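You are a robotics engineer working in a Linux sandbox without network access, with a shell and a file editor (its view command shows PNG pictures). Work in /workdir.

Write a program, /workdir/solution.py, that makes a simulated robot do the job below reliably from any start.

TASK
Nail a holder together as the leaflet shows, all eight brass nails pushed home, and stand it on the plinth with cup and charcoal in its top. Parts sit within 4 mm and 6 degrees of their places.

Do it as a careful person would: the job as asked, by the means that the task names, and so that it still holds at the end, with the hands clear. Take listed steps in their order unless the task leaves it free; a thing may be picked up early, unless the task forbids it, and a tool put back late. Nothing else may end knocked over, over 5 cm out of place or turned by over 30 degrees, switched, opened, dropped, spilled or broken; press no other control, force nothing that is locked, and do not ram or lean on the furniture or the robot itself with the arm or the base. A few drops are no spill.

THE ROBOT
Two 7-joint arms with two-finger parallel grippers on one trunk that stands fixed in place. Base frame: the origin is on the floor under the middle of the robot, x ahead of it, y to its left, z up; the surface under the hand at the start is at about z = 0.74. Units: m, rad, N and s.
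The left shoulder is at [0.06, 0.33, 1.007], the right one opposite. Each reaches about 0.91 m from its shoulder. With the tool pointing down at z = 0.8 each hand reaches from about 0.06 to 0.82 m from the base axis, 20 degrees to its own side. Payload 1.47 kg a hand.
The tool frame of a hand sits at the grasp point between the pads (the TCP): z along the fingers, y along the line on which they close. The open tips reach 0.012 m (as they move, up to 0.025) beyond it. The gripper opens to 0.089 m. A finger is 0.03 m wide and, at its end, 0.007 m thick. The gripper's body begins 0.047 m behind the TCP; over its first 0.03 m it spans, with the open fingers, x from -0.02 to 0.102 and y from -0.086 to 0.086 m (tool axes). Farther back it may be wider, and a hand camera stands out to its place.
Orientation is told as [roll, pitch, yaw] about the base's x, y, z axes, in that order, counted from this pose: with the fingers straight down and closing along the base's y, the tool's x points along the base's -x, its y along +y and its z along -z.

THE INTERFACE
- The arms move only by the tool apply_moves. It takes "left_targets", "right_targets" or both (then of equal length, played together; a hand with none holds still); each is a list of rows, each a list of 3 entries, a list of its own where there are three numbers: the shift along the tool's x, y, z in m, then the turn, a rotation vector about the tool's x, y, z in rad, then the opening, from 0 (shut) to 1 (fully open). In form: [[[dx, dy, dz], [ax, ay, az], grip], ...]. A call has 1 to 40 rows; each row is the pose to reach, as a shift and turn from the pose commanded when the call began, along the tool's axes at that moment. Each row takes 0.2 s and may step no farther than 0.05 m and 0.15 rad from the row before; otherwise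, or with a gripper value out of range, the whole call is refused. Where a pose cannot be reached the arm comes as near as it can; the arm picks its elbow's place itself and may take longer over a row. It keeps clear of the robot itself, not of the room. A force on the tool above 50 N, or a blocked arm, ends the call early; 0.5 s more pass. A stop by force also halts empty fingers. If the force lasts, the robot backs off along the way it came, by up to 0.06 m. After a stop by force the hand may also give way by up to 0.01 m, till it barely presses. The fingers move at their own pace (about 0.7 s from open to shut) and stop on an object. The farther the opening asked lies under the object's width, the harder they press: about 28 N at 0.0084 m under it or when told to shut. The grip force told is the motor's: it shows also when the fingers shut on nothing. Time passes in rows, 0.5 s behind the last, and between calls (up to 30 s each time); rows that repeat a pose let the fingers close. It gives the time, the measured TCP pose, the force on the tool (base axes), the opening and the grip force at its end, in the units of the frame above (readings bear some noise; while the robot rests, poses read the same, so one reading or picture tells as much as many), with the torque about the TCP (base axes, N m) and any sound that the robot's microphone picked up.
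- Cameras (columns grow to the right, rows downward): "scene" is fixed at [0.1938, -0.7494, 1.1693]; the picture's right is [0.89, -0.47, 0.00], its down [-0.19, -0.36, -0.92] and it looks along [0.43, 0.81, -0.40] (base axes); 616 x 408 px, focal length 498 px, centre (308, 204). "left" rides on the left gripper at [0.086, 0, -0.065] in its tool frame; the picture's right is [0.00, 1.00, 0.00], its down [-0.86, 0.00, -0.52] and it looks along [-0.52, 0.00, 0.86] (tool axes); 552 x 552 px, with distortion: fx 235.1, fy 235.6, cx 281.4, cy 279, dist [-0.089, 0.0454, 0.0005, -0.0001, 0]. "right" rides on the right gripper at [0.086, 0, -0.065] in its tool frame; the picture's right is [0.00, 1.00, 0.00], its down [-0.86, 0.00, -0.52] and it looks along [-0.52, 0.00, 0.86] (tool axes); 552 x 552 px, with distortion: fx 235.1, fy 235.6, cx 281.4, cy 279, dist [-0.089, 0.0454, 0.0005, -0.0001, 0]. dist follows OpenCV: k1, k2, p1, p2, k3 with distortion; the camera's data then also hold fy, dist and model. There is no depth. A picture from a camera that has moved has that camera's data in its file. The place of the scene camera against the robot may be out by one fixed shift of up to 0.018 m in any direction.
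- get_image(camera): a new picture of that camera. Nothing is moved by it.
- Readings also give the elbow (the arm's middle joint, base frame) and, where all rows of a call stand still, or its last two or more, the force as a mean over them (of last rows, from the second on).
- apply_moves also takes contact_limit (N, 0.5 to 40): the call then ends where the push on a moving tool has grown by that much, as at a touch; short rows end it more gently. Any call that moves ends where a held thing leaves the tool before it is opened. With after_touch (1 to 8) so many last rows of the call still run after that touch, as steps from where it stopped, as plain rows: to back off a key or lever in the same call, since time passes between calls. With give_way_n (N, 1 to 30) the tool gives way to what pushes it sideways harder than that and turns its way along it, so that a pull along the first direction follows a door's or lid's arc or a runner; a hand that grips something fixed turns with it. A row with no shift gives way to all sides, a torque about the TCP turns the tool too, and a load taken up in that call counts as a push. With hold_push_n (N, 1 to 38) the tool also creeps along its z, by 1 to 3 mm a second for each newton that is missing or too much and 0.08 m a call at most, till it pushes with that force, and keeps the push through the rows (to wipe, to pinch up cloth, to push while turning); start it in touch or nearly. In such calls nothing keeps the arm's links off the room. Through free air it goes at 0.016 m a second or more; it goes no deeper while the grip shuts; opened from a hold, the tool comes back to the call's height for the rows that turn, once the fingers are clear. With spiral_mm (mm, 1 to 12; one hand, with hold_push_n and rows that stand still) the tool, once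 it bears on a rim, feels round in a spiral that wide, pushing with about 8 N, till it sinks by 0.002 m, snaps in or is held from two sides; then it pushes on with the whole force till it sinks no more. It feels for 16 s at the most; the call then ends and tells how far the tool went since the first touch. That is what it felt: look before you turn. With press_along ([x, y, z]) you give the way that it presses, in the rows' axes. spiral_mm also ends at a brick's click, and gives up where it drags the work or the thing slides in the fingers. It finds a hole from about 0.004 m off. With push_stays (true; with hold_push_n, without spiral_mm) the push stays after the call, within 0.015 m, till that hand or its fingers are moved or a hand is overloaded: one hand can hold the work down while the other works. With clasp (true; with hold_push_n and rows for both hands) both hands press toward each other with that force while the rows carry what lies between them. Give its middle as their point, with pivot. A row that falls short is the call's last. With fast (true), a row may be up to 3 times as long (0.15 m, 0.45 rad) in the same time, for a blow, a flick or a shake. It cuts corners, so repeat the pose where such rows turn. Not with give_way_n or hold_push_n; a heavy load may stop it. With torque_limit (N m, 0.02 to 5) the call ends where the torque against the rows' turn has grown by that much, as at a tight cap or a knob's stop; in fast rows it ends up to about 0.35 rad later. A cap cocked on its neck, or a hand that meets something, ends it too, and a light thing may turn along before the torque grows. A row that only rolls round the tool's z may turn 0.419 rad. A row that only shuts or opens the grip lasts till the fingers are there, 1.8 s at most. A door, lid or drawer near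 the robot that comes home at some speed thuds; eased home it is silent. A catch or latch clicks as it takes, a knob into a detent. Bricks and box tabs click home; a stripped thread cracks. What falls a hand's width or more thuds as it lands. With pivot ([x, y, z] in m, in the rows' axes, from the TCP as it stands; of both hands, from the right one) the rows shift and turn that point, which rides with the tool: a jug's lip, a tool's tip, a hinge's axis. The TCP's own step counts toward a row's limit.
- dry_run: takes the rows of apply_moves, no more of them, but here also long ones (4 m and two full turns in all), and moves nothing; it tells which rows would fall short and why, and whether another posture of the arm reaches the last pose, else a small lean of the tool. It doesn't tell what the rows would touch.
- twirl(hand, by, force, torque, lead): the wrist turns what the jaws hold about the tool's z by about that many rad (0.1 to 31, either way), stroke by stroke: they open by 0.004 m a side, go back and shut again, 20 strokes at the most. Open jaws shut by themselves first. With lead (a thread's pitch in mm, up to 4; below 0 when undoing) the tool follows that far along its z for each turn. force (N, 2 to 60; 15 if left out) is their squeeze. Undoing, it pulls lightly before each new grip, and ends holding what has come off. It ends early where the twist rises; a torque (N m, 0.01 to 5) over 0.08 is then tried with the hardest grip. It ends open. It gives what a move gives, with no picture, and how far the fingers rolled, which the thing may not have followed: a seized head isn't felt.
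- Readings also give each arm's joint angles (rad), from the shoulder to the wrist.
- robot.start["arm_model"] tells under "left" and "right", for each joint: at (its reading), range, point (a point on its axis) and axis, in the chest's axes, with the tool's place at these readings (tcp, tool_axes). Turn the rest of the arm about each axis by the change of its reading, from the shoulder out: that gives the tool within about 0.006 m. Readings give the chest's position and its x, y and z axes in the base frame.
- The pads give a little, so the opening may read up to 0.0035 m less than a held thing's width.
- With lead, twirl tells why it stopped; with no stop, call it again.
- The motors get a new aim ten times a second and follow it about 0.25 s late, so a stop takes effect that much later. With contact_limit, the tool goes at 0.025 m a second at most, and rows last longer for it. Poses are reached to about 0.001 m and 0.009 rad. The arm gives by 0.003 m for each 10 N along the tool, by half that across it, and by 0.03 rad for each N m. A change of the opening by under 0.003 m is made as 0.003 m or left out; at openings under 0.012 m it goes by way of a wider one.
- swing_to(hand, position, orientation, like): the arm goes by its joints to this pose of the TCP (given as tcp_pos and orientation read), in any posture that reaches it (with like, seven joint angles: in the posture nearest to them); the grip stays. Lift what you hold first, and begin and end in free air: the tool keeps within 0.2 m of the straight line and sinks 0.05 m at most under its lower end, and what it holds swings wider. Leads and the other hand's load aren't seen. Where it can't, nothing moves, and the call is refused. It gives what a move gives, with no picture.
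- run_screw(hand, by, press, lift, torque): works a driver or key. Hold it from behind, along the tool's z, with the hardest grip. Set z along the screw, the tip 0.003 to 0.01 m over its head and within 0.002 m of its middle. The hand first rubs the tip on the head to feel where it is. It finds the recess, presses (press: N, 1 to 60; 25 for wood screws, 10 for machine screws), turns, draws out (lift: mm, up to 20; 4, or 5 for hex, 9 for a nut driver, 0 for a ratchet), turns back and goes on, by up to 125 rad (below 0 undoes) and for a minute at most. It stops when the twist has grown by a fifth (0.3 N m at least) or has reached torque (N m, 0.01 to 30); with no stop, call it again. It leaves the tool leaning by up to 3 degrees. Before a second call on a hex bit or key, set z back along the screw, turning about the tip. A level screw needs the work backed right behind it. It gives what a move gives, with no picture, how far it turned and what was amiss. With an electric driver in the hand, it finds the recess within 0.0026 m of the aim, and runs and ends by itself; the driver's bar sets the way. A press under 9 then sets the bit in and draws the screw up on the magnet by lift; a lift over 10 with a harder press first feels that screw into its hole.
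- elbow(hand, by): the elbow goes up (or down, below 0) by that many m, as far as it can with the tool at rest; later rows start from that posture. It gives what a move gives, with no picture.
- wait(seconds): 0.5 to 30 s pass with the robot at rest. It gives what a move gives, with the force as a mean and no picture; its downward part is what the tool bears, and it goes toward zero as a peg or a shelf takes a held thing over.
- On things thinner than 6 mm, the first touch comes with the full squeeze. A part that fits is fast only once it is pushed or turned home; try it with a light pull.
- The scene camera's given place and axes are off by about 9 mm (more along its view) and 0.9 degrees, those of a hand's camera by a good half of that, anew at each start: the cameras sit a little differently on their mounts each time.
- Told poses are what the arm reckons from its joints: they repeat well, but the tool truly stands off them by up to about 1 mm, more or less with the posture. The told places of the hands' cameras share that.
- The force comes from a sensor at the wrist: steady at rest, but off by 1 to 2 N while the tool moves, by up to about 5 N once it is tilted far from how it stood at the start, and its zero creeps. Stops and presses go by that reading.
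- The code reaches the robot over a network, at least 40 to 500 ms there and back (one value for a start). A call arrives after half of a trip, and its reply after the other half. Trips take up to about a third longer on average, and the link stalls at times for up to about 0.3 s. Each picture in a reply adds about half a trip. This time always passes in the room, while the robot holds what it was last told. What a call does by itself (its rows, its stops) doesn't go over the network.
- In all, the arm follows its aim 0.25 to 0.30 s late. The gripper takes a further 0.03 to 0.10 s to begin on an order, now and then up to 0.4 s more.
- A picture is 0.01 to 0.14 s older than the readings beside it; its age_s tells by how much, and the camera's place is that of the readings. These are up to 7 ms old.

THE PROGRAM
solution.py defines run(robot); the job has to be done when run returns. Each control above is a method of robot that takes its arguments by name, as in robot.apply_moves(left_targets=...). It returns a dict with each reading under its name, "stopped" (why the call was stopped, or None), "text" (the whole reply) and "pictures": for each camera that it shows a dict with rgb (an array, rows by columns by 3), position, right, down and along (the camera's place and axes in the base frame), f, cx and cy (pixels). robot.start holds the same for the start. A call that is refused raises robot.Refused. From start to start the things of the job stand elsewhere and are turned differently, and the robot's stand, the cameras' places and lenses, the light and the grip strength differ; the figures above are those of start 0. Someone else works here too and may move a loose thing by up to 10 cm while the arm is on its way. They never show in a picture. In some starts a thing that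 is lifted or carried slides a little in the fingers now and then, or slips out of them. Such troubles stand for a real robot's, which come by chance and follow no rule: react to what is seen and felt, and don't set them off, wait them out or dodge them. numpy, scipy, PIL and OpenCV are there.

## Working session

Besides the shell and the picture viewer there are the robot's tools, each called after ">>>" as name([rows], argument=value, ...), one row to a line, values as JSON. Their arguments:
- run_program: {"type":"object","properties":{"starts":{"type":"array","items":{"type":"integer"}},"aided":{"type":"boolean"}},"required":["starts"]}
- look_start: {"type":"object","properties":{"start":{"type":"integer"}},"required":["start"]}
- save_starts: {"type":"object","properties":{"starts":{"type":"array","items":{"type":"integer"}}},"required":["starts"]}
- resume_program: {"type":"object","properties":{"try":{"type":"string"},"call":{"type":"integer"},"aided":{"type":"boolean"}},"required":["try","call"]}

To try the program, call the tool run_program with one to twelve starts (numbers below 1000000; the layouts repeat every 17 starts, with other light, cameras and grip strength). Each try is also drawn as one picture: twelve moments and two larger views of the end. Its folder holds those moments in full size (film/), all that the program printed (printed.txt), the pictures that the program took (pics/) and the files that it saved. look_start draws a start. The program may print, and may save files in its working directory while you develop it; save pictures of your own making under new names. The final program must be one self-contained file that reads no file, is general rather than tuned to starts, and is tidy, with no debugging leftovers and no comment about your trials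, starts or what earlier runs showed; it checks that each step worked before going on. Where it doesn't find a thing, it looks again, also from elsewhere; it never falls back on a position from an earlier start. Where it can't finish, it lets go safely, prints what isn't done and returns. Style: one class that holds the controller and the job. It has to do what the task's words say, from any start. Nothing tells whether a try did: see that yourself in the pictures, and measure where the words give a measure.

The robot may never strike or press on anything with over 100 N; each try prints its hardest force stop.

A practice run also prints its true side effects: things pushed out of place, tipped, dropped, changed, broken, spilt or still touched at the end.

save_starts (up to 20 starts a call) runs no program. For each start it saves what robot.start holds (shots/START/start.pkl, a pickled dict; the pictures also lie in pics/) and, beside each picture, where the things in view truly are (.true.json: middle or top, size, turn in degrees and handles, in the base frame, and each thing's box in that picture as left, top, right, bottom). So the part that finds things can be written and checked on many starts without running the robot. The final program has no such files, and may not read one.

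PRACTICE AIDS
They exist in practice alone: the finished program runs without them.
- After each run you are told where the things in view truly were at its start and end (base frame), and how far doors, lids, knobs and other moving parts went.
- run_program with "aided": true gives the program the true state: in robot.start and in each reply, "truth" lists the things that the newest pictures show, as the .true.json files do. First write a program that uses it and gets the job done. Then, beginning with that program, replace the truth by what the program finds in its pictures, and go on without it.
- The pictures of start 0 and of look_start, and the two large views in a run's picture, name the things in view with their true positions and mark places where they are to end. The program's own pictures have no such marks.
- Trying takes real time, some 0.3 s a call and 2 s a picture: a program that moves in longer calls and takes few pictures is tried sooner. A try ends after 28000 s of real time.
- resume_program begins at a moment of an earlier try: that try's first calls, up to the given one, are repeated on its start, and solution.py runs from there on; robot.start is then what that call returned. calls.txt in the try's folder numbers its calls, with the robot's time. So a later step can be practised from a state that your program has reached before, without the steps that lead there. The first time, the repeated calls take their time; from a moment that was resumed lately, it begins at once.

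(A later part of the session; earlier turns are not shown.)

```bash
cd /workdir; cat src/i_carry.py src/j_work.py
```

```text
    # Taking, passing and putting

    def refit(self, item, views, spread, frame=None):
        """Corrects a thing's pose from the views. Tells whether they show it there; a hidden nail is taken on trust."""
        loads = [self.held(hand) for hand, load in self.load.items() if load and load.name != item.name]
        around = solids_of(self.others(item.name, "table") + loads)
        if item.shape is NAIL:
            balls = carry(item.pose, NAIL_BALLS[:, :3])
            screens = [planes for planes in around if item.name in self.things and gap_to(balls - (0, 0, 6 * MM), [planes]).min() > 0]
            if screens and not any(in_sight(view, balls, grown(screens, MM)).mean() > 0.6 for view in views):
                return True
            patches = [patch_of(view, balls, 11 * MM, grown(screens, MM)) for view in views]
            steps = np.vstack([np.zeros(6), self.chance.normal(0, 0.35, (400, 6)) * spread])
            pose, agreement = fit_nail(patches, [nudged(item.pose, step, frame) for step in steps], spread, frame)
        else:
            fits = []
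            for step in np.vstack([np.zeros(6), self.chance.normal(0, 0.6, (int(20 + 40 * max(spread)), 6)) * spread]):
                fits.append(fit_pose(views, item.shape, nudged(item.pose, step, frame), spread, around, (12, 8, 5, 3, 2, 1.5), frame))
                pose, agreement, _ = max(fits, key=lambda fit: fit[1] - min(8 * apart(fit[0], item.pose)[0], 0.05) * (item.name in self.things))
                if agreement > 0.9 - 0.02 * len(fits) and sum(close(fit[0], pose, MM, DEG) for fit in fits) > 2:
                    break
        self.log("refit", item.name, agreement, pose, "by", (pose[:3, 3] - item.pose[:3, 3]) @ (np.eye(4) if frame is None else frame)[:3, :3] / MM, rotvec(pose @ inverse(item.pose)) @ (np.eye(4) if frame is None else frame)[:3, :3] / DEG, item.shape is NAIL or len(fits))  #dev
        shown = agreement > (max(0.56 - 0.02 * self.variety, 0.45) if item.name in self.things else 0.45)
        if shown:
            item.pose = pose
        return shown

    def confirm(self, item, views, spread):
        if not self.refit(item, views, spread):
            item.lost = True
            raise Trouble(f"the {item.name} isn't where it was")

    def check(self, name):
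        """Looks whether a thing still stands where it did."""
        item = self.things[name]
        self.confirm(item, self.looks_at([item.pose[:3, 3]] * 2, 0.22, (np.pi / 2, np.pi)), LYING)

    def held(self, hand):
        load = self.load[hand]
        return thing(load.name, load.shape, self.measured(hand) @ load.pose)

    def measure_load(self, hand, views, spread=None, frame=shift(z=0.02)):
        """Corrects how a load sits in a hand, by shifts along and turns about the axes of a frame on the tool."""
        item, tool = self.held(hand), self.measured(hand)
        usual = PINCHED if self.width(hand) < 0.02 else SPANNED if item.size > 0.07 or self.variety else SUNK
        if not self.refit(item, views, spread or usual, tool @ frame):
            raise Trouble(f"the {item.name} isn't to be seen in the {hand} hand")
        self.load[hand].pose = inverse(tool) @ item.pose

    def inspect(self, hand):
        """Has the other hand look at a load from the side, which shows how it sits even if it has turned far in the fingers."""
        partner, load, middle, across = OTHER[hand], self.load[hand], self.held(hand).pose[:3, 3], self.aim[hand][:3, 1]
        along = unit(across * np.sign(across @ (middle - self.arm[partner].point[0])) - (0, 0, 0.7))
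        views = [self.picture(hand)]
        self.set_fingers(partner, WIDE_OPEN)
        with contextlib.suppress(NoWay):
            views.append(self.look(partner, middle, 0.22, np.arctan2(along[1], along[0]), along))
        self.measure_load(hand, views, TURNED)
        load.grip = SimpleNamespace(**{**vars(load.grip), "tool": inverse(load.pose)})

    def reach(self, hand, tool, force=5, slack=2.5 * MM):
        """Feels its way to a pose, and goes back if it meets something before."""
        start = self.aim[hand]
        if not self.move(hand, tool, slack + 3 * MM, contact_limit=force) and not close(self.aim[hand], tool, slack, 0.05):
            self.move(hand, start)
            raise Trouble(f"the {hand} hand met something")

    def grasp(self, hand, item, grip):
        width = self.set_fingers(hand, grip.width - grip.play - 8 * MM)
        if abs(width - grip.width) > grip.play:
            self.set_fingers(hand, grip.opening)
            raise Trouble(f"the {hand} hand missed the {item.name}")
        pose = inverse(self.measured(hand)) @ item.pose @ grip.tool
        load = self.load[hand] = thing(item.name, item.shape, shift(pose[0, 3], 0, pose[2, 3]) @ inverse(grip.tool))
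        load.width, load.grip = width, grip

    def let_go(self, hand):
        load, self.load[hand] = self.load[hand], None
        self.set_fingers(hand, load.grip.release)

    def hover(self, hand, tool, least, opening=None):
        """Takes a hand close to a pose, with a straight way left. Gives the shift from that pose."""
        self.make_way(OTHER[hand], tool)
        pose = self.clear_of(hand, tool, 10 * MM, least, opening)
        self.travel(hand, pose, tool)
        return pose @ inverse(tool)

    def take(self, item, way):
        """Picks a thing up. Till that has worked, it counts as lost."""
        hand, grip = way.hand, way.grip
        item.pose = way.pose
        self.set_fingers(hand, WIDE_OPEN)
        offset = self.hover(hand, item.pose @ grip.tool, 0.04, grip.opening)
        self.confirm(item, [self.picture(hand)], LYING)
        tool = (item.pose if sure(grip) else way.pose) @ grip.tool
        if not close(tool @ inverse(grip.tool), item.pose, 3 * MM, 0.2) or access(tool[None], grip.opening, self.others(item.name, "table"))[0] < -MM:
            raise Trouble(f"the {item.name} lies otherwise than it seemed")
        self.opening[hand], item.lost = grip.opening, True
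        self.move(hand, offset @ tool)
        if clearance([tool], grip.opening, self.others(item.name) if item.shape is NAIL else [self.things["table"]])[0] < 2.5 * MM:
            self.reach(hand, shift(z=-3.5 * MM) @ tool, 3, 6 * MM)
        else:
            self.reach(hand, tool)
        self.grasp(hand, item, grip)
        self.taken_from = self.things.pop(item.name).pose
        self.move(hand, self.clear_of(hand, tool, 10 * MM, 0.04), contact_limit=15)

    def hand_over(self, giver, grip):
        taker, load, spread, frame = OTHER[giver], self.load[giver], LOOSE, shift(z=0.02)
        if load.shape is NAIL:
            tilt = 0.6 if load.width > HEAD_RADIUS else 0
            spread, frame = [0.01, 0.01, 0.01, tilt, tilt, 0], load.pose
        else:
            self.measure_load(giver, [self.picture(giver)])
        near = grip.tool @ shift(z=-0.02 - 0.45 * load.size)
        far = near @ shift(x=-0.075, z=-0.03)
        pose = self.meeting(giver, grip, far)
        self.set_fingers(taker, grip.opening)
        self.make_way(taker, pose)
        self.travel(giver, pose, pose @ shift(z=-0.07))
        item = self.held(giver)
        self.travel(taker, item.pose @ far, item.pose @ grip.tool)
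        views = [self.picture(taker)]
        self.move(taker, item.pose @ near)
        self.measure_load(giver, views + [self.picture(taker)], spread, frame)
        item = self.held(giver)
        self.move(taker, item.pose @ near)
        self.reach(taker, item.pose @ grip.tool, 4, 3 * MM)
        self.grasp(taker, item, grip)
        self.let_go(giver)
        self.move(giver, pose @ shift(z=-0.07))

    def fetch(self, item, targets):
        """Gets a thing into a hand so that it can be brought to one of the (cost, pose) targets. Gives the hand and that pose."""
        for load in self.load.values():
            if load and load is not item:
                self.find_again(self.set_aside(load))
        for _ in range(6):
            chain = self.choose(item, targets)
            if chain:
                self.log("fetch", item.name, *[f"{way.hand} {way.cost:.1f} g{([g is way.grip for g in item.kind.all_grips] + [True]).index(True)}" for way in chain])  #dev
                if not self.load[chain[0].hand]:
                    self.take(item, chain[0])
                for giver, taker in zip(chain, chain[1:]):
                    if giver.hand != taker.hand:
                        self.hand_over(giver.hand, taker.grip)
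                return chain[-1].hand, self.best_target(chain[-1].hand, targets)
            if not self.ways(item, targets, item.kind.grips, True):
                break
            item = self.set_aside(item)
            item = self.find_again(item) if item.lost else item
        raise Trouble(f"there is no way to hold the {item.name}")

    def set_aside(self, item):
        """Lays a thing on a free part of the table that is easy to reach. If it can't be gripped, it is pushed."""
        pick = self.cheapest([(way.cost, way) for way in self.picks(item, item.kind.all_grips)])
        if not pick and item.shape is NAIL and self.variety % 4 < 3:
            pick = self.best_pinch(item)
        if not pick:
            return self.push(item)
        self.log("aside", item.name, pick.hand, pick.cost, ([g is pick.grip for g in item.kind.all_grips] + [True]).index(True))  #dev
        if not self.load[pick.hand]:
            self.take(item, pick)
        load, targets = self.load[pick.hand], []
        for extra, pose in ((0, self.held(pick.hand).pose), (3, DOWN @ load.pose)):
            foot, tips = (-(points @ pose[2, :3]).min() for points in (item.shape.corners, carry(load.grip.tool, hand_shape(load.width).corners)))
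            targets += [(cost + extra + max(tips - foot, 0) / MM, shift(*spot) @ turn(z=yaw * DEG) @ placed(pose, (0, 0, max(foot, tips) + 0.5 * MM)))
                        for cost, spot in self.open_spots(item, 5) for yaw in range(0, 360, 45)]
        tool = self.best_target(pick.hand, targets) @ inverse(load.pose)
        self.hover(pick.hand, tool, 0.03)
        item = self.set_down(pick.hand, tool, 25 * MM)
        item.lost = True
        return item

    def push(self, item):
        """Pushes a thing toward the open with the shut finger tips."""
        hand, tool, way = self.best_push(item)
        self.set_fingers(hand, WIDE_OPEN)
        offset = self.hover(hand, shift(*item.pose[:3, 3]) @ tool, 0.04, MM)
        self.confirm(item, [self.picture(hand)], LYING)
        tool, item.lost = shift(*item.pose[:3, 3]) @ tool, True
        self.opening[hand] = 0
        self.move(hand, offset @ tool)
        self.reach(hand, shift(z=-3 * MM) @ tool, 3, 6 * MM)
        self.move(hand, shift(z=MM) @ placed(tool, self.measured(hand)[:3, 3]))
        self.move(hand, shift(*way) @ self.aim[hand], 1, 2 * MM, contact_limit=8)
        self.move(hand, self.clear_of(hand, self.aim[hand], AIR, 0.05), contact_limit=15)
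        return item

    def set_down(self, hand, tool, slack, bears=True):
        """Lowers a load to a pose or till it bears on something near it, and lets it go there."""
        load, start, width = self.load[hand], self.aim[hand], self.width(hand)
        self.move(hand, shift(z=-(slack + 4 * MM) * bears) @ tool, 2 * slack + 6 * MM, contact_limit=10 if load.size > 0.07 else 4)
        if not close(self.measured(hand), tool, slack + MM, 0.1) or abs(self.width(hand) - width) > slack / 5:
            self.move(hand, start)
            raise Trouble(f"the {load.name} doesn't come to rest where it should")
        self.move(hand, shift(z=self.measured(hand)[2, 3] - self.aim[hand][2, 3]) @ self.aim[hand])
        item = self.note(load.name, load.shape, self.held(hand).pose)
        self.let_go(hand)
        self.move(hand, self.clear_of(hand, self.aim[hand], AIR, 0.05), contact_limit=10)
        if self.room(hand, [self.aim[hand]], WIDE_OPEN)[0] > 5 * MM:
            self.set_fingers(hand, WIDE_OPEN)
        return item

    def base_in(self, views, base, insist=False):
        """Where the views show a thing that something is put on. The jig stays, so it only tells how the arm is off."""
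        if base.kind:
            (self.confirm if insist else self.refit)(base, views, LYING)
            return base.pose
        around = solids_of(self.others(base.name, "table") + [self.held(hand) for hand in OTHER if self.load[hand]])
        pose, agreement, _ = fit_pose(views, base.shape, base.pose, SLIGHT, around, (10, 7, 5, 3, 2, 1.5))
        self.log("base", agreement, inverse(base.pose) @ pose)  #dev
        return pose if agreement > 0.45 else base.pose

    def check_supports(self, load, target):
        """Has the free hand look whether the things that a load is to rest on are still there."""
        outline = carry(target, edge_samples(load.shape, 5 * MM).points)
        supports = [item for item in self.others() if item.kind and item.shape is not NAIL and gaps(outline, [item]).min() < 3 * MM]
        views = self.looks_at([target[:3, 3]] * 2) if supports else []
        for item in supports:
            self.confirm(item, views, SEATED)

    def seated(self, item, base, place, views):
        """Whether the views show a thing in its place on a base."""
        target = self.base_in(views, base) @ place
        item.pose, agreement, _ = fit_pose(views, item.shape, target, SEATED, solids_of(self.others(item.name, "table")), (4, 3, 2, 1.5))
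        self.log("sits", item.name, agreement, inverse(target) @ item.pose)  #dev
        return (agreement > 0.6 or self.refit(item, views, LOOSE)) and sits(item, target)

    def place(self, name, base, *places):
        """Brings a thing to any of its places on a base, unless it is there."""
        base, item = self.things[base], self.things.get(name)
        if item and any(sits(item, base.pose @ place, 5 * MM) for place in places):
            return
        hand, target = self.fetch(item or self.load[LEFT] or self.load[RIGHT], [(0, base.pose @ place) for place in places])
        load, place = self.load[hand], inverse(base.pose) @ target
        if self.variety % 3 == 2:
            self.check_supports(load, target)
        offset = self.hover(hand, load.grip.rise @ target @ inverse(load.pose), 0.02)
        views, before = [self.picture(hand)], load.pose
        self.measure_load(hand, views)
        if load.width < 0.02 and not close(load.pose, before, 2 * MM, 2 * DEG):
            self.inspect(hand)
            self.make_way(OTHER[hand], target @ inverse(load.pose))
        seen = self.base_in(views, base, self.variety % 2 == 0)
        tool = load.grip.rise @ seen @ place @ inverse(load.pose)
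        if access(tool[None], load.width, self.others())[0] < -3 * MM:
            raise Trouble(f"the {name} has turned so that the hand has no room")
        self.move(hand, shift(z=-5 * MM) @ offset @ tool)
        item = self.set_down(hand, tool, 3.5 * MM, not load.grip.rise[2, 3])
        views = [self.picture(hand)]
        if not self.seated(item, base, place, views):
            views += self.looks_at([item.pose[:3, 3] + offset for offset in 4 * AROUND[::2]], 0.2)
            if not self.seated(item, base, place, views):
                self.confirm(item, views, LOOSE)
                raise Trouble(f"the {name} doesn't sit in its place")

    # Nailing

    def next_nail(self, targets):
        """The nail in a hand, or else one that is easy to bring. Those on the work or near bay B go first, as they are in the way."""
        def judge(nail):
            chain = self.choose(nail, targets)
            return sum(way.cost for way in chain) / 4 if chain else 3.5

        bay = (self.things["jig"].pose @ BAY_B)[:2, 3]
        options = [(100 * min(norm(nail.pose[:2, 3] - bay), 0.15) - 50 * nail.pose[2, 3], nail) for nail in self.loose_nails()]
        return self.load[LEFT] or self.load[RIGHT] or self.cheapest(options, judge) or self.find_nail()

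    def reseat(self, hand):
        """Passes a nail that sits badly to the other hand, so that it can be taken anew."""
        load = self.load[hand]
        self.hand_over(hand, self.cheapest([(grip.cost, grip) for grip in load.kind.between if can_pass(load.grip, grip)]))

    def set_nail(self, name, hole):
        """Sticks a nail through a hole of a keyhole panel into the side panel under it."""
        panel = self.things[name]
        mouth = panel.pose @ shift(*hole) @ OVER
        targets = [(abs(yaw) / 40, mouth @ turn(z=(side + yaw) * DEG) @ at_mm(z=-10)) for side in (-90, 90) for yaw in both_ways(15, 30)]
        hand, target = self.fetch(self.next_nail(targets), targets)
        load, mouth = self.load[hand], placed(target, mouth[:3, 3])
        inward = shift(*-7 * MM * np.sign(hole[1]) * panel.pose[:3, 1])

        def at(depth):
            return mouth @ shift(z=depth * MM - NAIL_LENGTH) @ inverse(load.pose)

        # A first look tells how the nail leans, a touch on the panel how far it stands out, a second look where the hole is.
        self.make_way(OTHER[hand], at(16))
        self.travel(hand, inward @ at(-10), at(16))
        view = self.picture(hand)
        self.confirm(panel, [view], SEATED)
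        self.measure_load(hand, [view], [0.01, 0.002, 0, 0.5, 0, 0], shift(*load.pose[:3, 3]))
        room = clearance([at(9)], load.width, self.others())[0]
        if abs(load.pose[1, 2]) > 0.42 or room < -MM or self.plan(hand, [at(-10), at(9)])[0] == np.inf:
            self.reseat(hand)
            raise Trouble("a nail leans too much in the fingers")
        self.move(hand, inward @ at(-10))
        if self.move(hand, inward @ at(8), 18 * MM, 0.6 * MM, contact_limit=3):
            self.move(hand, inward @ at(-10))
            self.reseat(hand)
            raise Trouble("a nail doesn't stand out of the fingers")
        touch = self.measured(hand)
        self.move(hand, inverse(inward) @ at_mm(z=8 + 20 * abs(load.pose[1, 2])) @ self.aim[hand])
        view = self.picture(hand)
        self.confirm(panel, [view], SEATED)
        point, darkness = hole_in(view, placed(mouth, carry(panel.pose, hole)))
        self.log("hole", (point - carry(panel.pose, hole)) / MM, darkness)  #dev
        if darkness < 0.1:
            raise Trouble("a nail hole isn't to be seen")
        mouth = placed(mouth, point)
        load.pose = load.pose @ shift(z=-carry(inverse(mouth) @ touch @ load.pose, NAIL_POINT)[2])
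        self.measure_load(hand, [view], [0.01, 0.002, 0, 0.03, 0, 0], shift(*carry(load.pose, NAIL_POINT)))
        self.log("in hand", load.pose, "nominal", inverse(load.grip.tool))  #dev

        # Neither a lean toward the camera nor the hole in the side panel shows, so these are felt for.
        self.snapped = False
        for load.pose in [nudged(load.pose, (0, 0, 0, 0, lean * DEG, 0)) for lean in both_ways(4, 8, 12, 16) + [0]]:
            self.move(hand, at(-2.5))
            self.move(hand, at(5), 1, 0.7 * MM, contact_limit=3)
            self.log("peck", (inverse(at(5)) @ self.measured(hand))[:3, 3] / MM)  #dev
            if (at(5) - self.measured(hand))[:3, 3] @ mouth[:3, 2] < 3.2 * MM:
                break
            self.move(hand, at(-2.5))
        else:
            self.move(hand, at(-10))
            self.reseat(hand)
            raise Trouble("a nail missed its hole")
        for mouth in [shift(*panel.pose[:3, :2] @ offset) @ mouth for offset in SPIRAL]:
            self.move(hand, at(4))
            if self.press(hand, at(15), 6) < 4.7 * MM:
                break
            self.log("peck again")  #dev
        self.press(hand, at(15), 16)
        self.log("pushed to", (inverse(mouth) @ self.held(hand).pose)[:3, 3] / MM + (0, 0, 20), self.force(hand))  #dev
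        self.let_go(hand)
        self.nails_left -= 1
        self.standing = hand, placed(turn_between(self.aim[hand][:3, 2], mouth[:3, 2]) @ self.aim[hand], mouth[:3, 3])
        self.move(hand, at(-8))

    def nail(self, name, hole):
        """Sets a nail and presses on it with the shut finger tips till it snaps home."""
        if not self.standing:
            self.set_nail(name, hole)
        hand, mouth = self.standing
        leans = [(abs(lean) / 2, turn(y=lean * DEG) @ shift(lean / 3 * MM, 0, -tip_reach(0))) for lean in both_ways(7, 14, 20)]
        tips = self.cheapest(leans, lambda tips: min(self.plan(hand, [mouth @ at_mm(z=-23) @ tips, mouth @ tips])[0], 99))

        def at(height):
            return mouth @ at_mm(z=-height) @ tips

        self.make_way(OTHER[hand], at(0))
        self.travel(hand, at(23), at(0))
        self.set_fingers(hand, 0)
        self.press(hand, at(0), 38)
        height = (at(0) - self.measured(hand))[:3, 3] @ mouth[:3, 2]
        self.log("pressed to", height / MM, self.force(hand), self.snapped)  #dev
        self.move(hand, at(30))
        if not self.snapped:
            self.set_fingers(hand, WIDE_OPEN)
            if height > 9.5 * MM or not brass_at(self.picture(hand), carry(mouth, [0, 0, HEAD_HALF - max(height, 2 * HEAD_HALF)])):
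                self.standing, self.nails_left = None, self.nails_left + 1
                self.note_nail("fallen nail", mouth @ at_mm(z=-10))
                raise Trouble("a nail is loose")
            if height > 2 * HEAD_HALF + 1.5 * MM or self.variety < 2:
                raise Trouble("a nail doesn't go home")
        self.standing = None

    def join(self, name, panel, *parts):
        """Takes a nailed panel and the parts under it as one thing from now on."""
        self.note(name, KINDS[name].shape, self.things.pop(panel).pose @ inverse(FACE_PLACE))
        for part in parts:
            del self.things[part]

    # The job

    def stand_clear(self):
        """Gets the hands into free air on their own sides."""
        for hand in sorted(OTHER, key=lambda hand: bool(self.load[hand])):
            self.withdraw(hand)
        for hand in (LEFT, RIGHT, LEFT):
            with contextlib.suppress(Trouble):
                self.make_way(hand, shift(0.45, 0, TABLE_TOP + 0.15) @ DOWN)

    def recover(self):
        """Finds what is lost, looks at what a hand holds, and lays that down if it keeps causing trouble."""
        self.stand_clear()
        for item in [item for item in self.things.values() if item.lost]:
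            self.find_again(item)
        for hand, load in self.load.items():
            if load and load.shape is not NAIL:
                self.inspect(hand)
            if load and self.variety % 3 == 0:
                self.find_again(self.set_aside(load))

    def persist(self, steps):
        """Does the last step. After trouble it does so again with more variety, and first mends the placings just before it.

        Gives the trouble that is left.
        """
        placings = list(itertools.takewhile(lambda step: step[1] == self.place, steps[-2::-1]))[::-1]
        for self.variety in range(TRIES):
            try:
                if self.variety:
                    self.recover()
                for _, step, *arguments in placings * bool(self.variety and not self.standing) + steps[-1:]:
                    step(*arguments)
                return None
            except (Trouble, self.robot.Refused, ValueError) as trouble:
                self.log("TROUBLE", trouble, "" if isinstance(trouble, Trouble) else _tb.format_exc()[-900:])  #dev
                print("T#%d" % self.robot.n, str(trouble)[:60])  #dev
                self.save("trouble")  #dev
                if self.variety == TRIES - 1:
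                    return trouble

    def steps(self):
        def nailing(panel):
            return [(f"push nail {number} home in {panel}", self.nail, panel, hole) for number, hole in enumerate(HOLES, 1)]

        half = turn(z=np.pi)
        return [("find the things", self.survey),
                ("stand side panel 1 in bay A", self.place, "side panel 1", "jig", BAY_A @ SIDE_PLACES[1]),
                ("stand side panel 2 in bay A", self.place, "side panel 2", "jig", BAY_A @ SIDE_PLACES[0]),
                ("lay keyhole panel 1 on", self.place, "keyhole panel 1", "jig", BAY_A @ FACE_PLACE),
                *nailing("keyhole panel 1"),
                ("", self.join, "trough", "keyhole panel 1", "side panel 1", "side panel 2"),
                ("turn it over into bay B", self.place, "trough", "jig", BAY_B @ OVER),
                ("lay keyhole panel 2 on", self.place, "keyhole panel 2", "jig", BAY_B @ FACE_PLACE),
                *nailing("keyhole panel 2"),
                ("", self.join, "holder", "keyhole panel 2", "trough"),
                ("", self.check, "plinth"),
                ("stand the holder on the plinth", self.place, "holder", "plinth", ON_PLINTH, half @ ON_PLINTH),
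                ("hang the cup in the holder", self.place, "cup", "holder", CUP_PLACE, CUP_PLACE @ half),
                ("lay the charcoal in the cup", self.place, "charcoal", "cup", CHARCOAL_PLACE, CHARCOAL_PLACE @ half)]

    def work(self):
        steps = self.steps()
        for number in range(len(steps)):
            _ = steps[number][0]  #dev
            if number < getattr(self, "done", 0): continue  #dev
            self.log("=== STEP", _)  #dev
            trouble = self.persist(steps[:number + 1])
            if trouble:
                print(f"Stopped because {trouble}. Not done:", "; ".join(name for name, *_ in steps[number:] if name))
                break
            self.done = number + 1; self.save("after " + _)  #dev
        else:
            print("The holder is nailed together and stands on the plinth with cup and charcoal.")
        for hand in OTHER:
            with contextlib.suppress(Trouble, self.robot.Refused):
                if self.load[hand]:
                    self.set_aside(self.load[hand])
        with contextlib.suppress(Trouble, self.robot.Refused):
            self.stand_clear()


def run(robot):
    Job(robot).work()
```

```bash
cd /workdir; cat src/f_job.py
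```

```text
TRIES = 12
AIR = 25 * MM
STEEP = np.cos(42 * DEG)


class Trouble(Exception):
    """A step didn't work."""


class NoWay(Trouble):
    """A move wasn't begun, as no way was found for it."""


def thing(name, shape, pose):
    return SimpleNamespace(name=name, shape=shape, pose=pose, size=norm(shape.corners).max(), lost=False, grip=None,
                           kind=KINDS.get(name.rstrip(" 0123456789")))


def hand_at(pose, width):
    return thing("hand", whole_hand(int(round(width / MM))), pose)


def solids_of(items):
    return [planes for item in items for planes in solids_at(item.shape, item.pose)]


def gaps(points, items):
    """How far points are from the things, up to 0.15 m."""
    out = np.full(points.shape[:-1], 0.15)
    for item in items:
        near = norm(points - item.pose[:3, 3]) < item.size + 0.15
        if near.any():
            out[near] = np.minimum(out[near], gap_to(carry(inverse(item.pose), points[near]), item.shape.solids))
    return out


def clearance(poses, width, items, load=None):
    """The room to spare between the things and a hand with its load, at each of the poses."""
    points, room = hand_probes(int(round(width / MM)))
    if load:
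        outline = np.vstack([load.shape.corners, edge_samples(load.shape, 15 * MM).points])
        points, room = np.vstack([points, carry(load.pose, outline)]), np.r_[room, np.zeros(len(outline))]
    return (gaps(np.array([carry(pose, points) for pose in poses]), items) - room).min(1)


def ways_out(poses):
    """Where a hand withdraws to from each of the poses: up if it points down, else back."""
    return np.where(poses[..., 2:3, 2:3] < -STEEP, shift(z=0.07) @ poses, poses @ shift(z=-0.07))


def access(poses, width, items):
    """The room to spare for a hand on its way to and from each of the poses."""
    return np.min([clearance(stage, width, items) for stage in np.linspace(poses, ways_out(poses), 3)], 0)


def sure(grip):
    """Whether it is known how a thing will sit in a grip."""
    return grip.play < 8 * MM


def can_pass(first, second):
    """Whether the first grip leaves room for another hand to have the second."""
    return sure(first) and clearance([second.tool], second.opening, [hand_at(first.tool, first.opening)])[0] > MM


def squeeze(room):
    """The cost of having little room."""
    return np.interp(room / MM, (-100, 0, 1.5, 5), (1000, 7, 2, 0))


def apart(a, b):
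    """The distance and the angle between two poses."""
    return norm(a[:3, 3] - b[:3, 3]), norm(rotvec(inverse(a) @ b))


def close(a, b, distance, angle):
    return np.less(apart(a, b), (distance, angle)).all()


def sits(item, pose, slack=4 * MM):
    """Whether no corner of a thing stands out by more than the slack from the room that it would take at a pose."""
    return gap_to(carry(inverse(pose) @ item.pose, item.shape.corners), item.shape.solids).max() < slack


class Job:
    """The controller of the two arms, and the job that they do."""

    def __init__(self, robot):
        self.robot = robot
        self.readings = dict(robot.start)
        chest = shift(*self.readings["chest position"])
        chest[:3, :3] = Rotation.from_matrix(np.transpose(self.readings["chest axes"])).as_matrix()
        self.arm = {hand: arm_from(self.readings["arm_model"][hand], chest) for hand in OTHER}
        self.aim = {hand: self.measured(hand) for hand in OTHER}
        self.opening = {hand: WIDE_OPEN for hand in OTHER}
        self.mounts = {hand: [] for hand in OTHER}
        self.correction = {hand: None for hand in OTHER}
        self.load = {hand: None for hand in OTHER}
        self.things = {}
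        self.nails_seen, self.nails_left = 0, 2 * len(HOLES)
        self.standing, self.snapped, self.taken_from = None, False, np.eye(4)
        self.chance, self.variety = np.random.default_rng(0), 0
        self.note("table", box((-2000, 2000), (-2000, 2000), (-500, 0)), shift(z=TABLE_TOP))

    # Readings

    def measured(self, hand):
        pose = np.eye(4)
        pose[:3, :3] = Rotation.from_euler("xyz", self.readings[hand + "_orientation"]).as_matrix()
        return placed(pose @ DOWN, self.readings[hand + "_tcp_pos"])

    def joints(self, hand):
        return np.array(self.readings[hand + "_joint angles"])

    def width(self, hand):
        return self.readings[hand + "_width"]

    def force(self, hand):
        return np.array(self.readings[hand + "_force"])

    # What is where

    def note(self, name, shape, pose):
        self.things[name] = thing(name, shape, pose)
        return self.things[name]

    def others(self, *names):
        return [item for name, item in self.things.items() if name not in names and not item.lost]

    def loose_nails(self):
        return [item for item in self.others() if item.shape is NAIL]

    def bulk(self, hand, pose=None):
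        """A hand, its load and its arm as things, where they are or at another pose."""
        posture = self.joints(hand) if pose is None else self.plan(hand, [pose])[1]
        pose, load = self.aim[hand] if pose is None else pose, self.load[hand]
        items = [hand_at(pose, self.width(hand))] + ([thing(load.name, load.shape, pose @ load.pose)] if load else [])
        if posture is not None:
            _, (elbow,), (wrist,) = forward(self.arm[hand], posture)
            items += [thing("arm", LIMB, placed(turn_between([0, 0, 1], unit(elbow - end)), end)) for end in (wrist, self.arm[hand].point[0])]
        return items

    def room(self, hand, poses, width=None):
        """The room round a hand and its load at each pose. The other arm counts as thicker than it is."""
        width, load = width or self.width(hand), self.load[hand]
        return np.minimum(clearance(poses, width, self.others(), load), clearance(poses, width, self.bulk(OTHER[hand]), load) - 15 * MM)

    # Planning

    def cheapest(self, options, judge=lambda option: 0):
        """Of (cost, option) pairs, the best option once the judge's cost is added. After trouble, chance has a say."""
        best, least = None, np.inf
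        costs = np.array([cost for cost, _ in options]) + self.chance.uniform(0, self.variety ** 0.75, len(options))
        for i in np.argsort(costs):
            if costs[i] + 0.15 >= least:
                break
            cost = costs[i] + judge(options[i][1])
            if cost < least:
                best, least = options[i][1], cost
        return best

    def awkwardness(self, hand, postures):
        """A cost of postures: near joint limits, stretched, twisted, with a low elbow or with the arm near something."""
        arm = self.arm[hand]
        tool, elbow, wrist = forward(arm, postures)
        spare = np.minimum(postures - arm.range[:, 0], arm.range[:, 1] - postures)
        stretch = norm(wrist - arm.point[0])
        room = gaps(np.stack([elbow * part + wrist * (1 - part) for part in (0, 0.4, 1)], 1), self.others()).min(1)
        cost = (12 * (np.maximum(0.5 - spare, 0) ** 2).sum(1) + 0.3 * postures[:, 2] ** 2 + 0.25 * postures[:, 4] ** 2
                + 40 * np.maximum(stretch - longest(arm) + 0.03, 0) + 60 * np.maximum(0.37 - stretch, 0) ** 2
                + 1.5 * np.maximum(-postures[:, 5], 0) + 10 * np.maximum(arm.point[0, 2] + 0.08 - elbow[:, 2], 0))
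        across = norm((np.stack([wrist, each(tool, (0, 0, -0.22))]) - self.arm[OTHER[hand]].point[0])[..., :2]).min(0)
        possible = (spare.min(1) > 0.1) & (stretch < longest(arm) - 4 * MM) & (stretch > 0.19) & (room > 0.065) & (across > 0.25)
        return np.where(possible, cost, np.inf)

    def plan(self, hand, poses, near=None, haste=0.03):
        """The cost of going through poses that lie close together, and the posture to begin with."""
        later, later_cost = None, None
        for pose in poses[::-1]:
            postures = postures_for(self.arm[hand], pose, 360)
            cost = self.awkwardness(hand, postures) if len(postures) else np.zeros(0)
            postures, cost = postures[cost < np.inf], cost[cost < np.inf] / len(poses)
            if not len(postures):
                return np.inf, None
            if later is not None:
                jump = cdist(postures, later, "sqeuclidean")
                cost = cost + np.where(jump < 2.5, 0.5 * jump + later_cost, np.inf).min(1)
            later, later_cost = postures, cost
        later_cost = later_cost + haste * ((later - (self.joints(hand) if near is None else near)) ** 2).sum(1)
        return later_cost.min(), later[later_cost.argmin()]

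    def swing_is_clear(self, hand, needed, start, end):
        parts = np.linspace(0, 1, 7 + int(8 * abs(end - start).max()))
        poses, elbows, wrists = forward(self.arm[hand], start + parts[:, None] * (end - start))
        path, forearm = poses[:, :3, 3], np.linspace(wrists, elbows, 4)
        return (cdist(path, np.linspace(path[0], path[-1])).min(1).max() < 0.19 and path[:, 2].min() > path[[0, -1], 2].min() - 0.045
                and gaps(forearm, self.others() + self.bulk(OTHER[hand])).min() > 0.06 and self.room(hand, poses).min() > needed)

    def stop_between(self, hand, start, goal, scatter):
        """A posture, chosen by chance, that has the hand over the straight way from one posture to another."""
        arm, part = self.arm[hand], self.chance.uniform(-0.25, 1.25, 1).clip(0, 1)
        posture = start + part * (goal - start) + self.chance.normal(0, scatter, 7)
        first, last, pose = forward(arm, [start, goal, posture])[0]
        place = (first + part * (last - first))[:3, 3]
        offset = np.r_[unit(arm.point[0, :2] - place[:2]) * self.chance.normal(0.1, 0.2), self.chance.uniform(0, 0.6)] * (0.15 + scatter)
        found = self.plan(hand, [placed(pose, place + offset)], posture, 2)[1]
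        return posture if found is None else found

    def hazard(self, hand, places):
        """What a way through places costs by the metre: with a load, more when it is high or not over the table."""
        beyond = self.things["jig"].pose[0, 3] + TABLE[0, 0] + 0.08 - places[..., 0] if self.load[hand] else 0 * places[..., 0]
        return 1 + 30 * beyond.clip(0) + 8 * bool(self.load[hand]) * (places[..., 2] - TABLE_TOP).clip(0)

    def route(self, hand, goal):
        """The postures by way of which an arm best gets to the goal, clear of everything."""
        arm, stops = self.arm[hand], np.array([self.joints(hand), goal])
        needed = np.clip(self.room(hand, forward(arm, stops)[0]).min(), 8 * MM, AIR) - 6 * MM
        clear = functools.lru_cache(None)(lambda i, j: self.swing_is_clear(hand, needed, stops[i], stops[j]))
        if clear(0, 1) and (not self.load[hand] or norm(stops[1] - stops[0]) < 1.5):
            return []
        for scatter in (0.05, 0.25, 0.35, 0.45):
            more = np.array([self.stop_between(hand, *stops[:2], scatter) for _ in range(50)])
            poses = forward(arm, more)[0]
            stops = np.vstack([stops, more[(self.awkwardness(hand, more) < 12) & (self.room(hand, poses) > AIR) & (poses[:, 0, 3] > 0.25)]])
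            swings = np.linspace(stops[:, None], stops[None], 5)
            places = forward(arm, swings.reshape(-1, 7))[0][:, :3, 3].reshape(swings.shape[:3] + (3,))
            costs = 0.1 + ((norm(np.diff(places, axis=0)) + 0.02 * norm(swings[1] - swings[0])) * self.hazard(hand, (places[1:] + places[:-1]) / 2)).sum(0)
            for _ in range(200):
                path, before = [1], dijkstra(costs, indices=0, return_predecessors=True)[1]
                while path[0]:
                    path.insert(0, before[path[0]])
                blocked = [leg for leg in zip(path, path[1:]) if not clear(*leg)]
                if not blocked:
                    return stops[path[1:-1]]
                costs[tuple(np.transpose(blocked))] += 1000
        raise NoWay(f"the {hand} arm finds no free way")

    def clear_of(self, hand, pose, wanted=AIR, least=0.0, opening=None):
        """The nearest pose with the room wanted that a straight way joins to a pose. The fingers may have another opening on that way."""
        if not least and self.room(hand, [pose])[0] > wanted:
            return pose
        up, back, home = np.array([0, 0, 1]), -pose[:3, 2], unit(self.arm[hand].point[0] - pose[:3, 3])
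        distances, options = np.arange(0, 0.2, 0.005), []
        direct = (up, back) if self.load[hand] or back[2] > STEEP else (back,)
        for direction in direct if least else (up, back, up + back, up + home, back + home, home, up + (0, SIDE[hand], 0)):
            poses = [shift(*unit(direction) * far) @ pose for far in distances]
            room = self.room(hand, poses)
            passage = self.room(hand, poses, opening) if opening else room
            passage = np.minimum(passage, 4 * passage)
            loss = np.maximum.accumulate(np.minimum(np.maximum.accumulate(passage), 10 * MM) - passage).clip(0)
            cost = 20 * distances + (loss + (wanted + 3 * MM - room).clip(0) / 3 + (least - distances).clip(0)) / MM + 200 * (room < 9 * MM)
            options.append((cost.min() + 0.7 * bool(options), poses[cost.argmin()]))
        return self.cheapest(options, lambda option: 9 * (self.plan(hand, [option, pose])[0] == np.inf))

    # Moving

    def swing(self, hand, pose, posture, splits=3):
        """Goes to a pose by the joints. A way that the robot refuses is gone in parts, the shortest ones by feel."""
        angles = Rotation.from_matrix((pose @ DOWN)[:3, :3]).as_euler("xyz")
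        try:
            self.readings.update(self.robot.swing_to(hand=hand, position=pose[:3, 3].tolist(),
                                                     orientation=angles.tolist(), like=posture.tolist()))
        except self.robot.Refused:
            self.log("refused", splits, pose @ DOWN, posture)  #dev
            middle = (self.joints(hand) + posture) / 2
            if splits:
                self.swing(hand, forward(self.arm[hand], middle)[0][0], middle, splits - 1)
                self.swing(hand, pose, posture, splits - 1)
            else:
                self.move(hand, pose, contact_limit=8)
        self.aim[hand] = pose
        self.trace("swing", hand)  #dev
        if abs(self.joints(hand) - posture).max() > 0.1: self.log("  . unlike", (self.joints(hand) - posture).round(2))  #dev
        if self.readings["stopped"] or not close(self.measured(hand), pose, 5 * MM, 0.05):
            self.readings.update(self.robot.wait(seconds=1))
            self.aim[hand] = self.measured(hand)
            self.trace("wait", hand)  #dev
            self.check_holds()
            raise Trouble(f"the {hand} arm was stopped on its way")
        self.check_holds()

    def withdraw(self, hand):
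        pose = self.clear_of(hand, self.aim[hand])
        if pose is not self.aim[hand]:
            self.move(hand, pose, **{"contact_limit": 15} if self.room(hand, [self.aim[hand]])[0] < 5 * MM else {})

    def travel(self, hand, pose, *onward):
        """Takes a hand through free air to a pose, in a posture that also suits the poses onward."""
        if close(self.aim[hand], pose, 0.04, 0.5):
            room = self.room(hand, np.linspace(self.aim[hand], pose, 9))
            if room.min() > room[[0, -1]].min() - MM:
                self.move(hand, pose)
                return
        self.withdraw(hand)
        gate = self.clear_of(hand, pose)
        cost, posture = self.plan(hand, [gate, pose, *onward])
        if cost == np.inf or clearance([pose], self.width(hand), self.bulk(OTHER[hand]), self.load[hand])[0] < 0:
            raise NoWay(f"a pose is out of the {hand} arm's reach")
        stops = self.route(hand, posture)
        while len(stops):
            self.swing(hand, forward(self.arm[hand], stops)[0][0], stops[0])
            stops = stops[1:] if abs(self.joints(hand) - stops[0]).max() < 0.2 else self.route(hand, posture)
        self.swing(hand, gate, posture)
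        if gate is not pose:
            self.move(hand, pose)

    def move(self, hand, pose, creep=0.0, step=1.2 * MM, **options):
        """Moves a hand straight to a pose, the last stretch in short steps. Tells whether nothing stopped it."""
        start = self.aim[hand]
        change = inverse(start) @ pose
        way, angle = change[:3, 3], rotvec(change)
        slow = min(1.0, creep / max(norm(way), 1e-6))
        brisk = int(np.ceil((1 - slow) * max(norm(angle) / 0.1, norm(way) / 0.02, 0.5)))
        parts = np.r_[np.linspace(0, 1 - slow, brisk + 1)[1:],
                      np.linspace(1 - slow, 1, min(int(np.ceil(slow * max(norm(way) / step, norm(angle) / 0.03, 0.5))), 40 - brisk) + 1)[1:]]
        rows = [[(way * part).tolist(), (angle * part).tolist(), self.opening[hand] / WIDE_OPEN] for part in parts]
        self.readings.update(self.robot.apply_moves(**{hand + "_targets": rows}, **options))
        self.aim[hand] = pose
        self.snapped |= "snap" in self.readings["text"]
        self.trace("move", hand)  #dev
        arrived = not self.readings["stopped"] and close(self.measured(hand), pose, (15 + 1.5 * norm(self.force(hand))) * MM, 0.1)
        if not arrived:
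            got = np.clip((inverse(start) @ self.measured(hand))[:3, 3] @ way / max(way @ way, 1e-12), 0, 1)
            on_line = start @ nudge(got * np.r_[way, angle])
            self.aim[hand] = on_line if close(on_line, self.measured(hand), 3 * MM, 0.03) else self.measured(hand)
        self.check_holds()
        return arrived

    def press(self, hand, goal, most):
        """Pushes straight toward a pose till it is reached or the force is at its most, which is less after a snap, and eases off.

        The arm sags sideways under the load, which is made up for step by step. Gives the distance that was left.
        """
        idle, way = self.force(hand), unit((goal - self.aim[hand])[:3, 3])
        self.move(hand, goal, 1, 0.8 * MM, contact_limit=3)
        for _ in range(30):
            missing = (goal - self.measured(hand))[:3, 3]
            self.log("   press", missing @ way / MM, (missing - missing @ way * way) / MM, (idle - self.force(hand)) @ way, ((idle - self.force(hand)) - (idle - self.force(hand)) @ way * way)[:2])  #dev
            if missing @ way < 0.5 * MM or (idle - self.force(hand)) @ way > (min(most, 23) if self.snapped else most):
                break
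            self.move(hand, shift(*missing + (3 * MM - missing @ way) * way) @ self.aim[hand], 1)
        self.move(hand, shift(*-(missing @ way) * way) @ goal, 1, 4 * MM)
        return missing @ way

    def set_fingers(self, hand, width):
        width = float(np.clip(width, 0, WIDE_OPEN))
        if width != self.opening[hand]:
            self.opening[hand] = width
            self.move(hand, self.aim[hand])
        return self.width(hand)

    def check_holds(self):
        for hand, load in self.load.items():
            if load and self.width(hand) < self.opening[hand] + MM:
                self.load[hand] = None
                if not self.load[OTHER[hand]]:
                    self.note(load.name, load.shape, self.aim[hand] @ load.pose).lost = True
                raise Trouble(f"the {load.name} slipped out of the {hand} hand")

    # Seeing

    def picture(self, hand):
        picture = self.robot.get_image(camera=hand)["pictures"][hand]
        self.mounts[hand].append(inverse(self.measured(hand)) @ told_camera(picture))
        mount = np.mean(self.mounts[hand], 0)
        mount[:3, :3] = Rotation.from_matrix(mount[:3, :3]).as_matrix()
        known = self.correction[hand] is not None
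        view = make_view(picture, mount, self.correction[hand] if known else np.eye(4), self.width(hand), (2.5 if known else 8) * MM)
        view.partner = solids_of([hand_at(self.measured(OTHER[hand]), self.width(OTHER[hand]))])
        self.keep(hand, picture, view)  #dev
        return view

    def look(self, hand, point, distance, yaw, along=(0, 0, -1)):
        """Takes a picture of a point, looking about along a direction, with the hand turned as near to the yaw as it can be."""
        def fault(pose):
            ray = point - carry(pose, EYE)
            return 15 * abs(norm(ray) - distance) + norm((unit(ray) - along) * (1.4, 1.4, 5)) ** 2 + 12 * (1 - unit(ray) @ pose[:3, :3] @ SIGHT)

        def judge(pose):
            if self.room(hand, [pose])[0] < 12 * MM:
                return np.inf
            return self.plan(hand, [pose])[0] + 3 * hidden(carry(pose, EYE), point + AROUND, screens).mean()

        screens = [planes for planes in solids_of(self.others() + self.bulk(OTHER[hand])[:1]) if gap_to(point[None], [planes])[0] > 6 * MM]
        (x, y), options = unit(point[:2] - self.arm[hand].point[0, :2]), []
        for angle, lean, farther in itertools.product(np.arange(-180, 180, 30) * DEG, np.arange(0, 61, 12) * DEG, (0, 0.025, 0.05, 0.09, 0.16)):
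            pose = turn(y * lean, -x * lean) @ turn(z=yaw + angle) @ DOWN
            pose = placed(pose, point - pose[:3, :3] @ (SIGHT * (distance + farther) + EYE))
            options.append((0.5 * lean + abs(angle) + fault(pose), pose))
        pose = self.cheapest(options, judge)
        if pose is None:
            raise NoWay(f"the {hand} hand can't look there")
        self.travel(hand, pose)
        return self.picture(hand)

    def make_way(self, hand, work):
        """Takes a hand to its own side of where its partner is going to work, unless it is there."""
        def nuisance(pose, bulk):
            room = min(clearance([pose], self.width(hand), avoid, self.load[hand])[0], clearance(partner_poses, WIDE_OPEN, bulk).min())
            return max(0.08 - room, 0) + max(0.05 - SIDE[hand] * (pose[1, 3] - work[1, 3]), 0)

        def judge(pose):
            if self.room(hand, [pose])[0] < AIR:
                return np.inf
            return self.plan(hand, [pose], haste=0.2)[0] + 500 * nuisance(pose, self.bulk(hand, pose))

        partner_poses = work, shift(z=0.08) @ work
        avoid = [item for pose in partner_poses for item in self.bulk(OTHER[hand], pose)]
        if nuisance(self.aim[hand], self.bulk(hand)):
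            places = (0.42, 0.17, 0.22), (0.42, 0.3, 0.22), (0.4, 0.45, 0.25), (0.33, 0.58, 0.27), (0.25, 0.72, 0.36)
            pose = self.cheapest([(4 * y, shift(x, SIDE[hand] * y, TABLE_TOP + z) @ turn(z=yaw * DEG) @ DOWN)
                                  for yaw in range(0, 360, 45) for x, y, z in places], judge)
            if pose is not None:
                self.travel(hand, pose)
```

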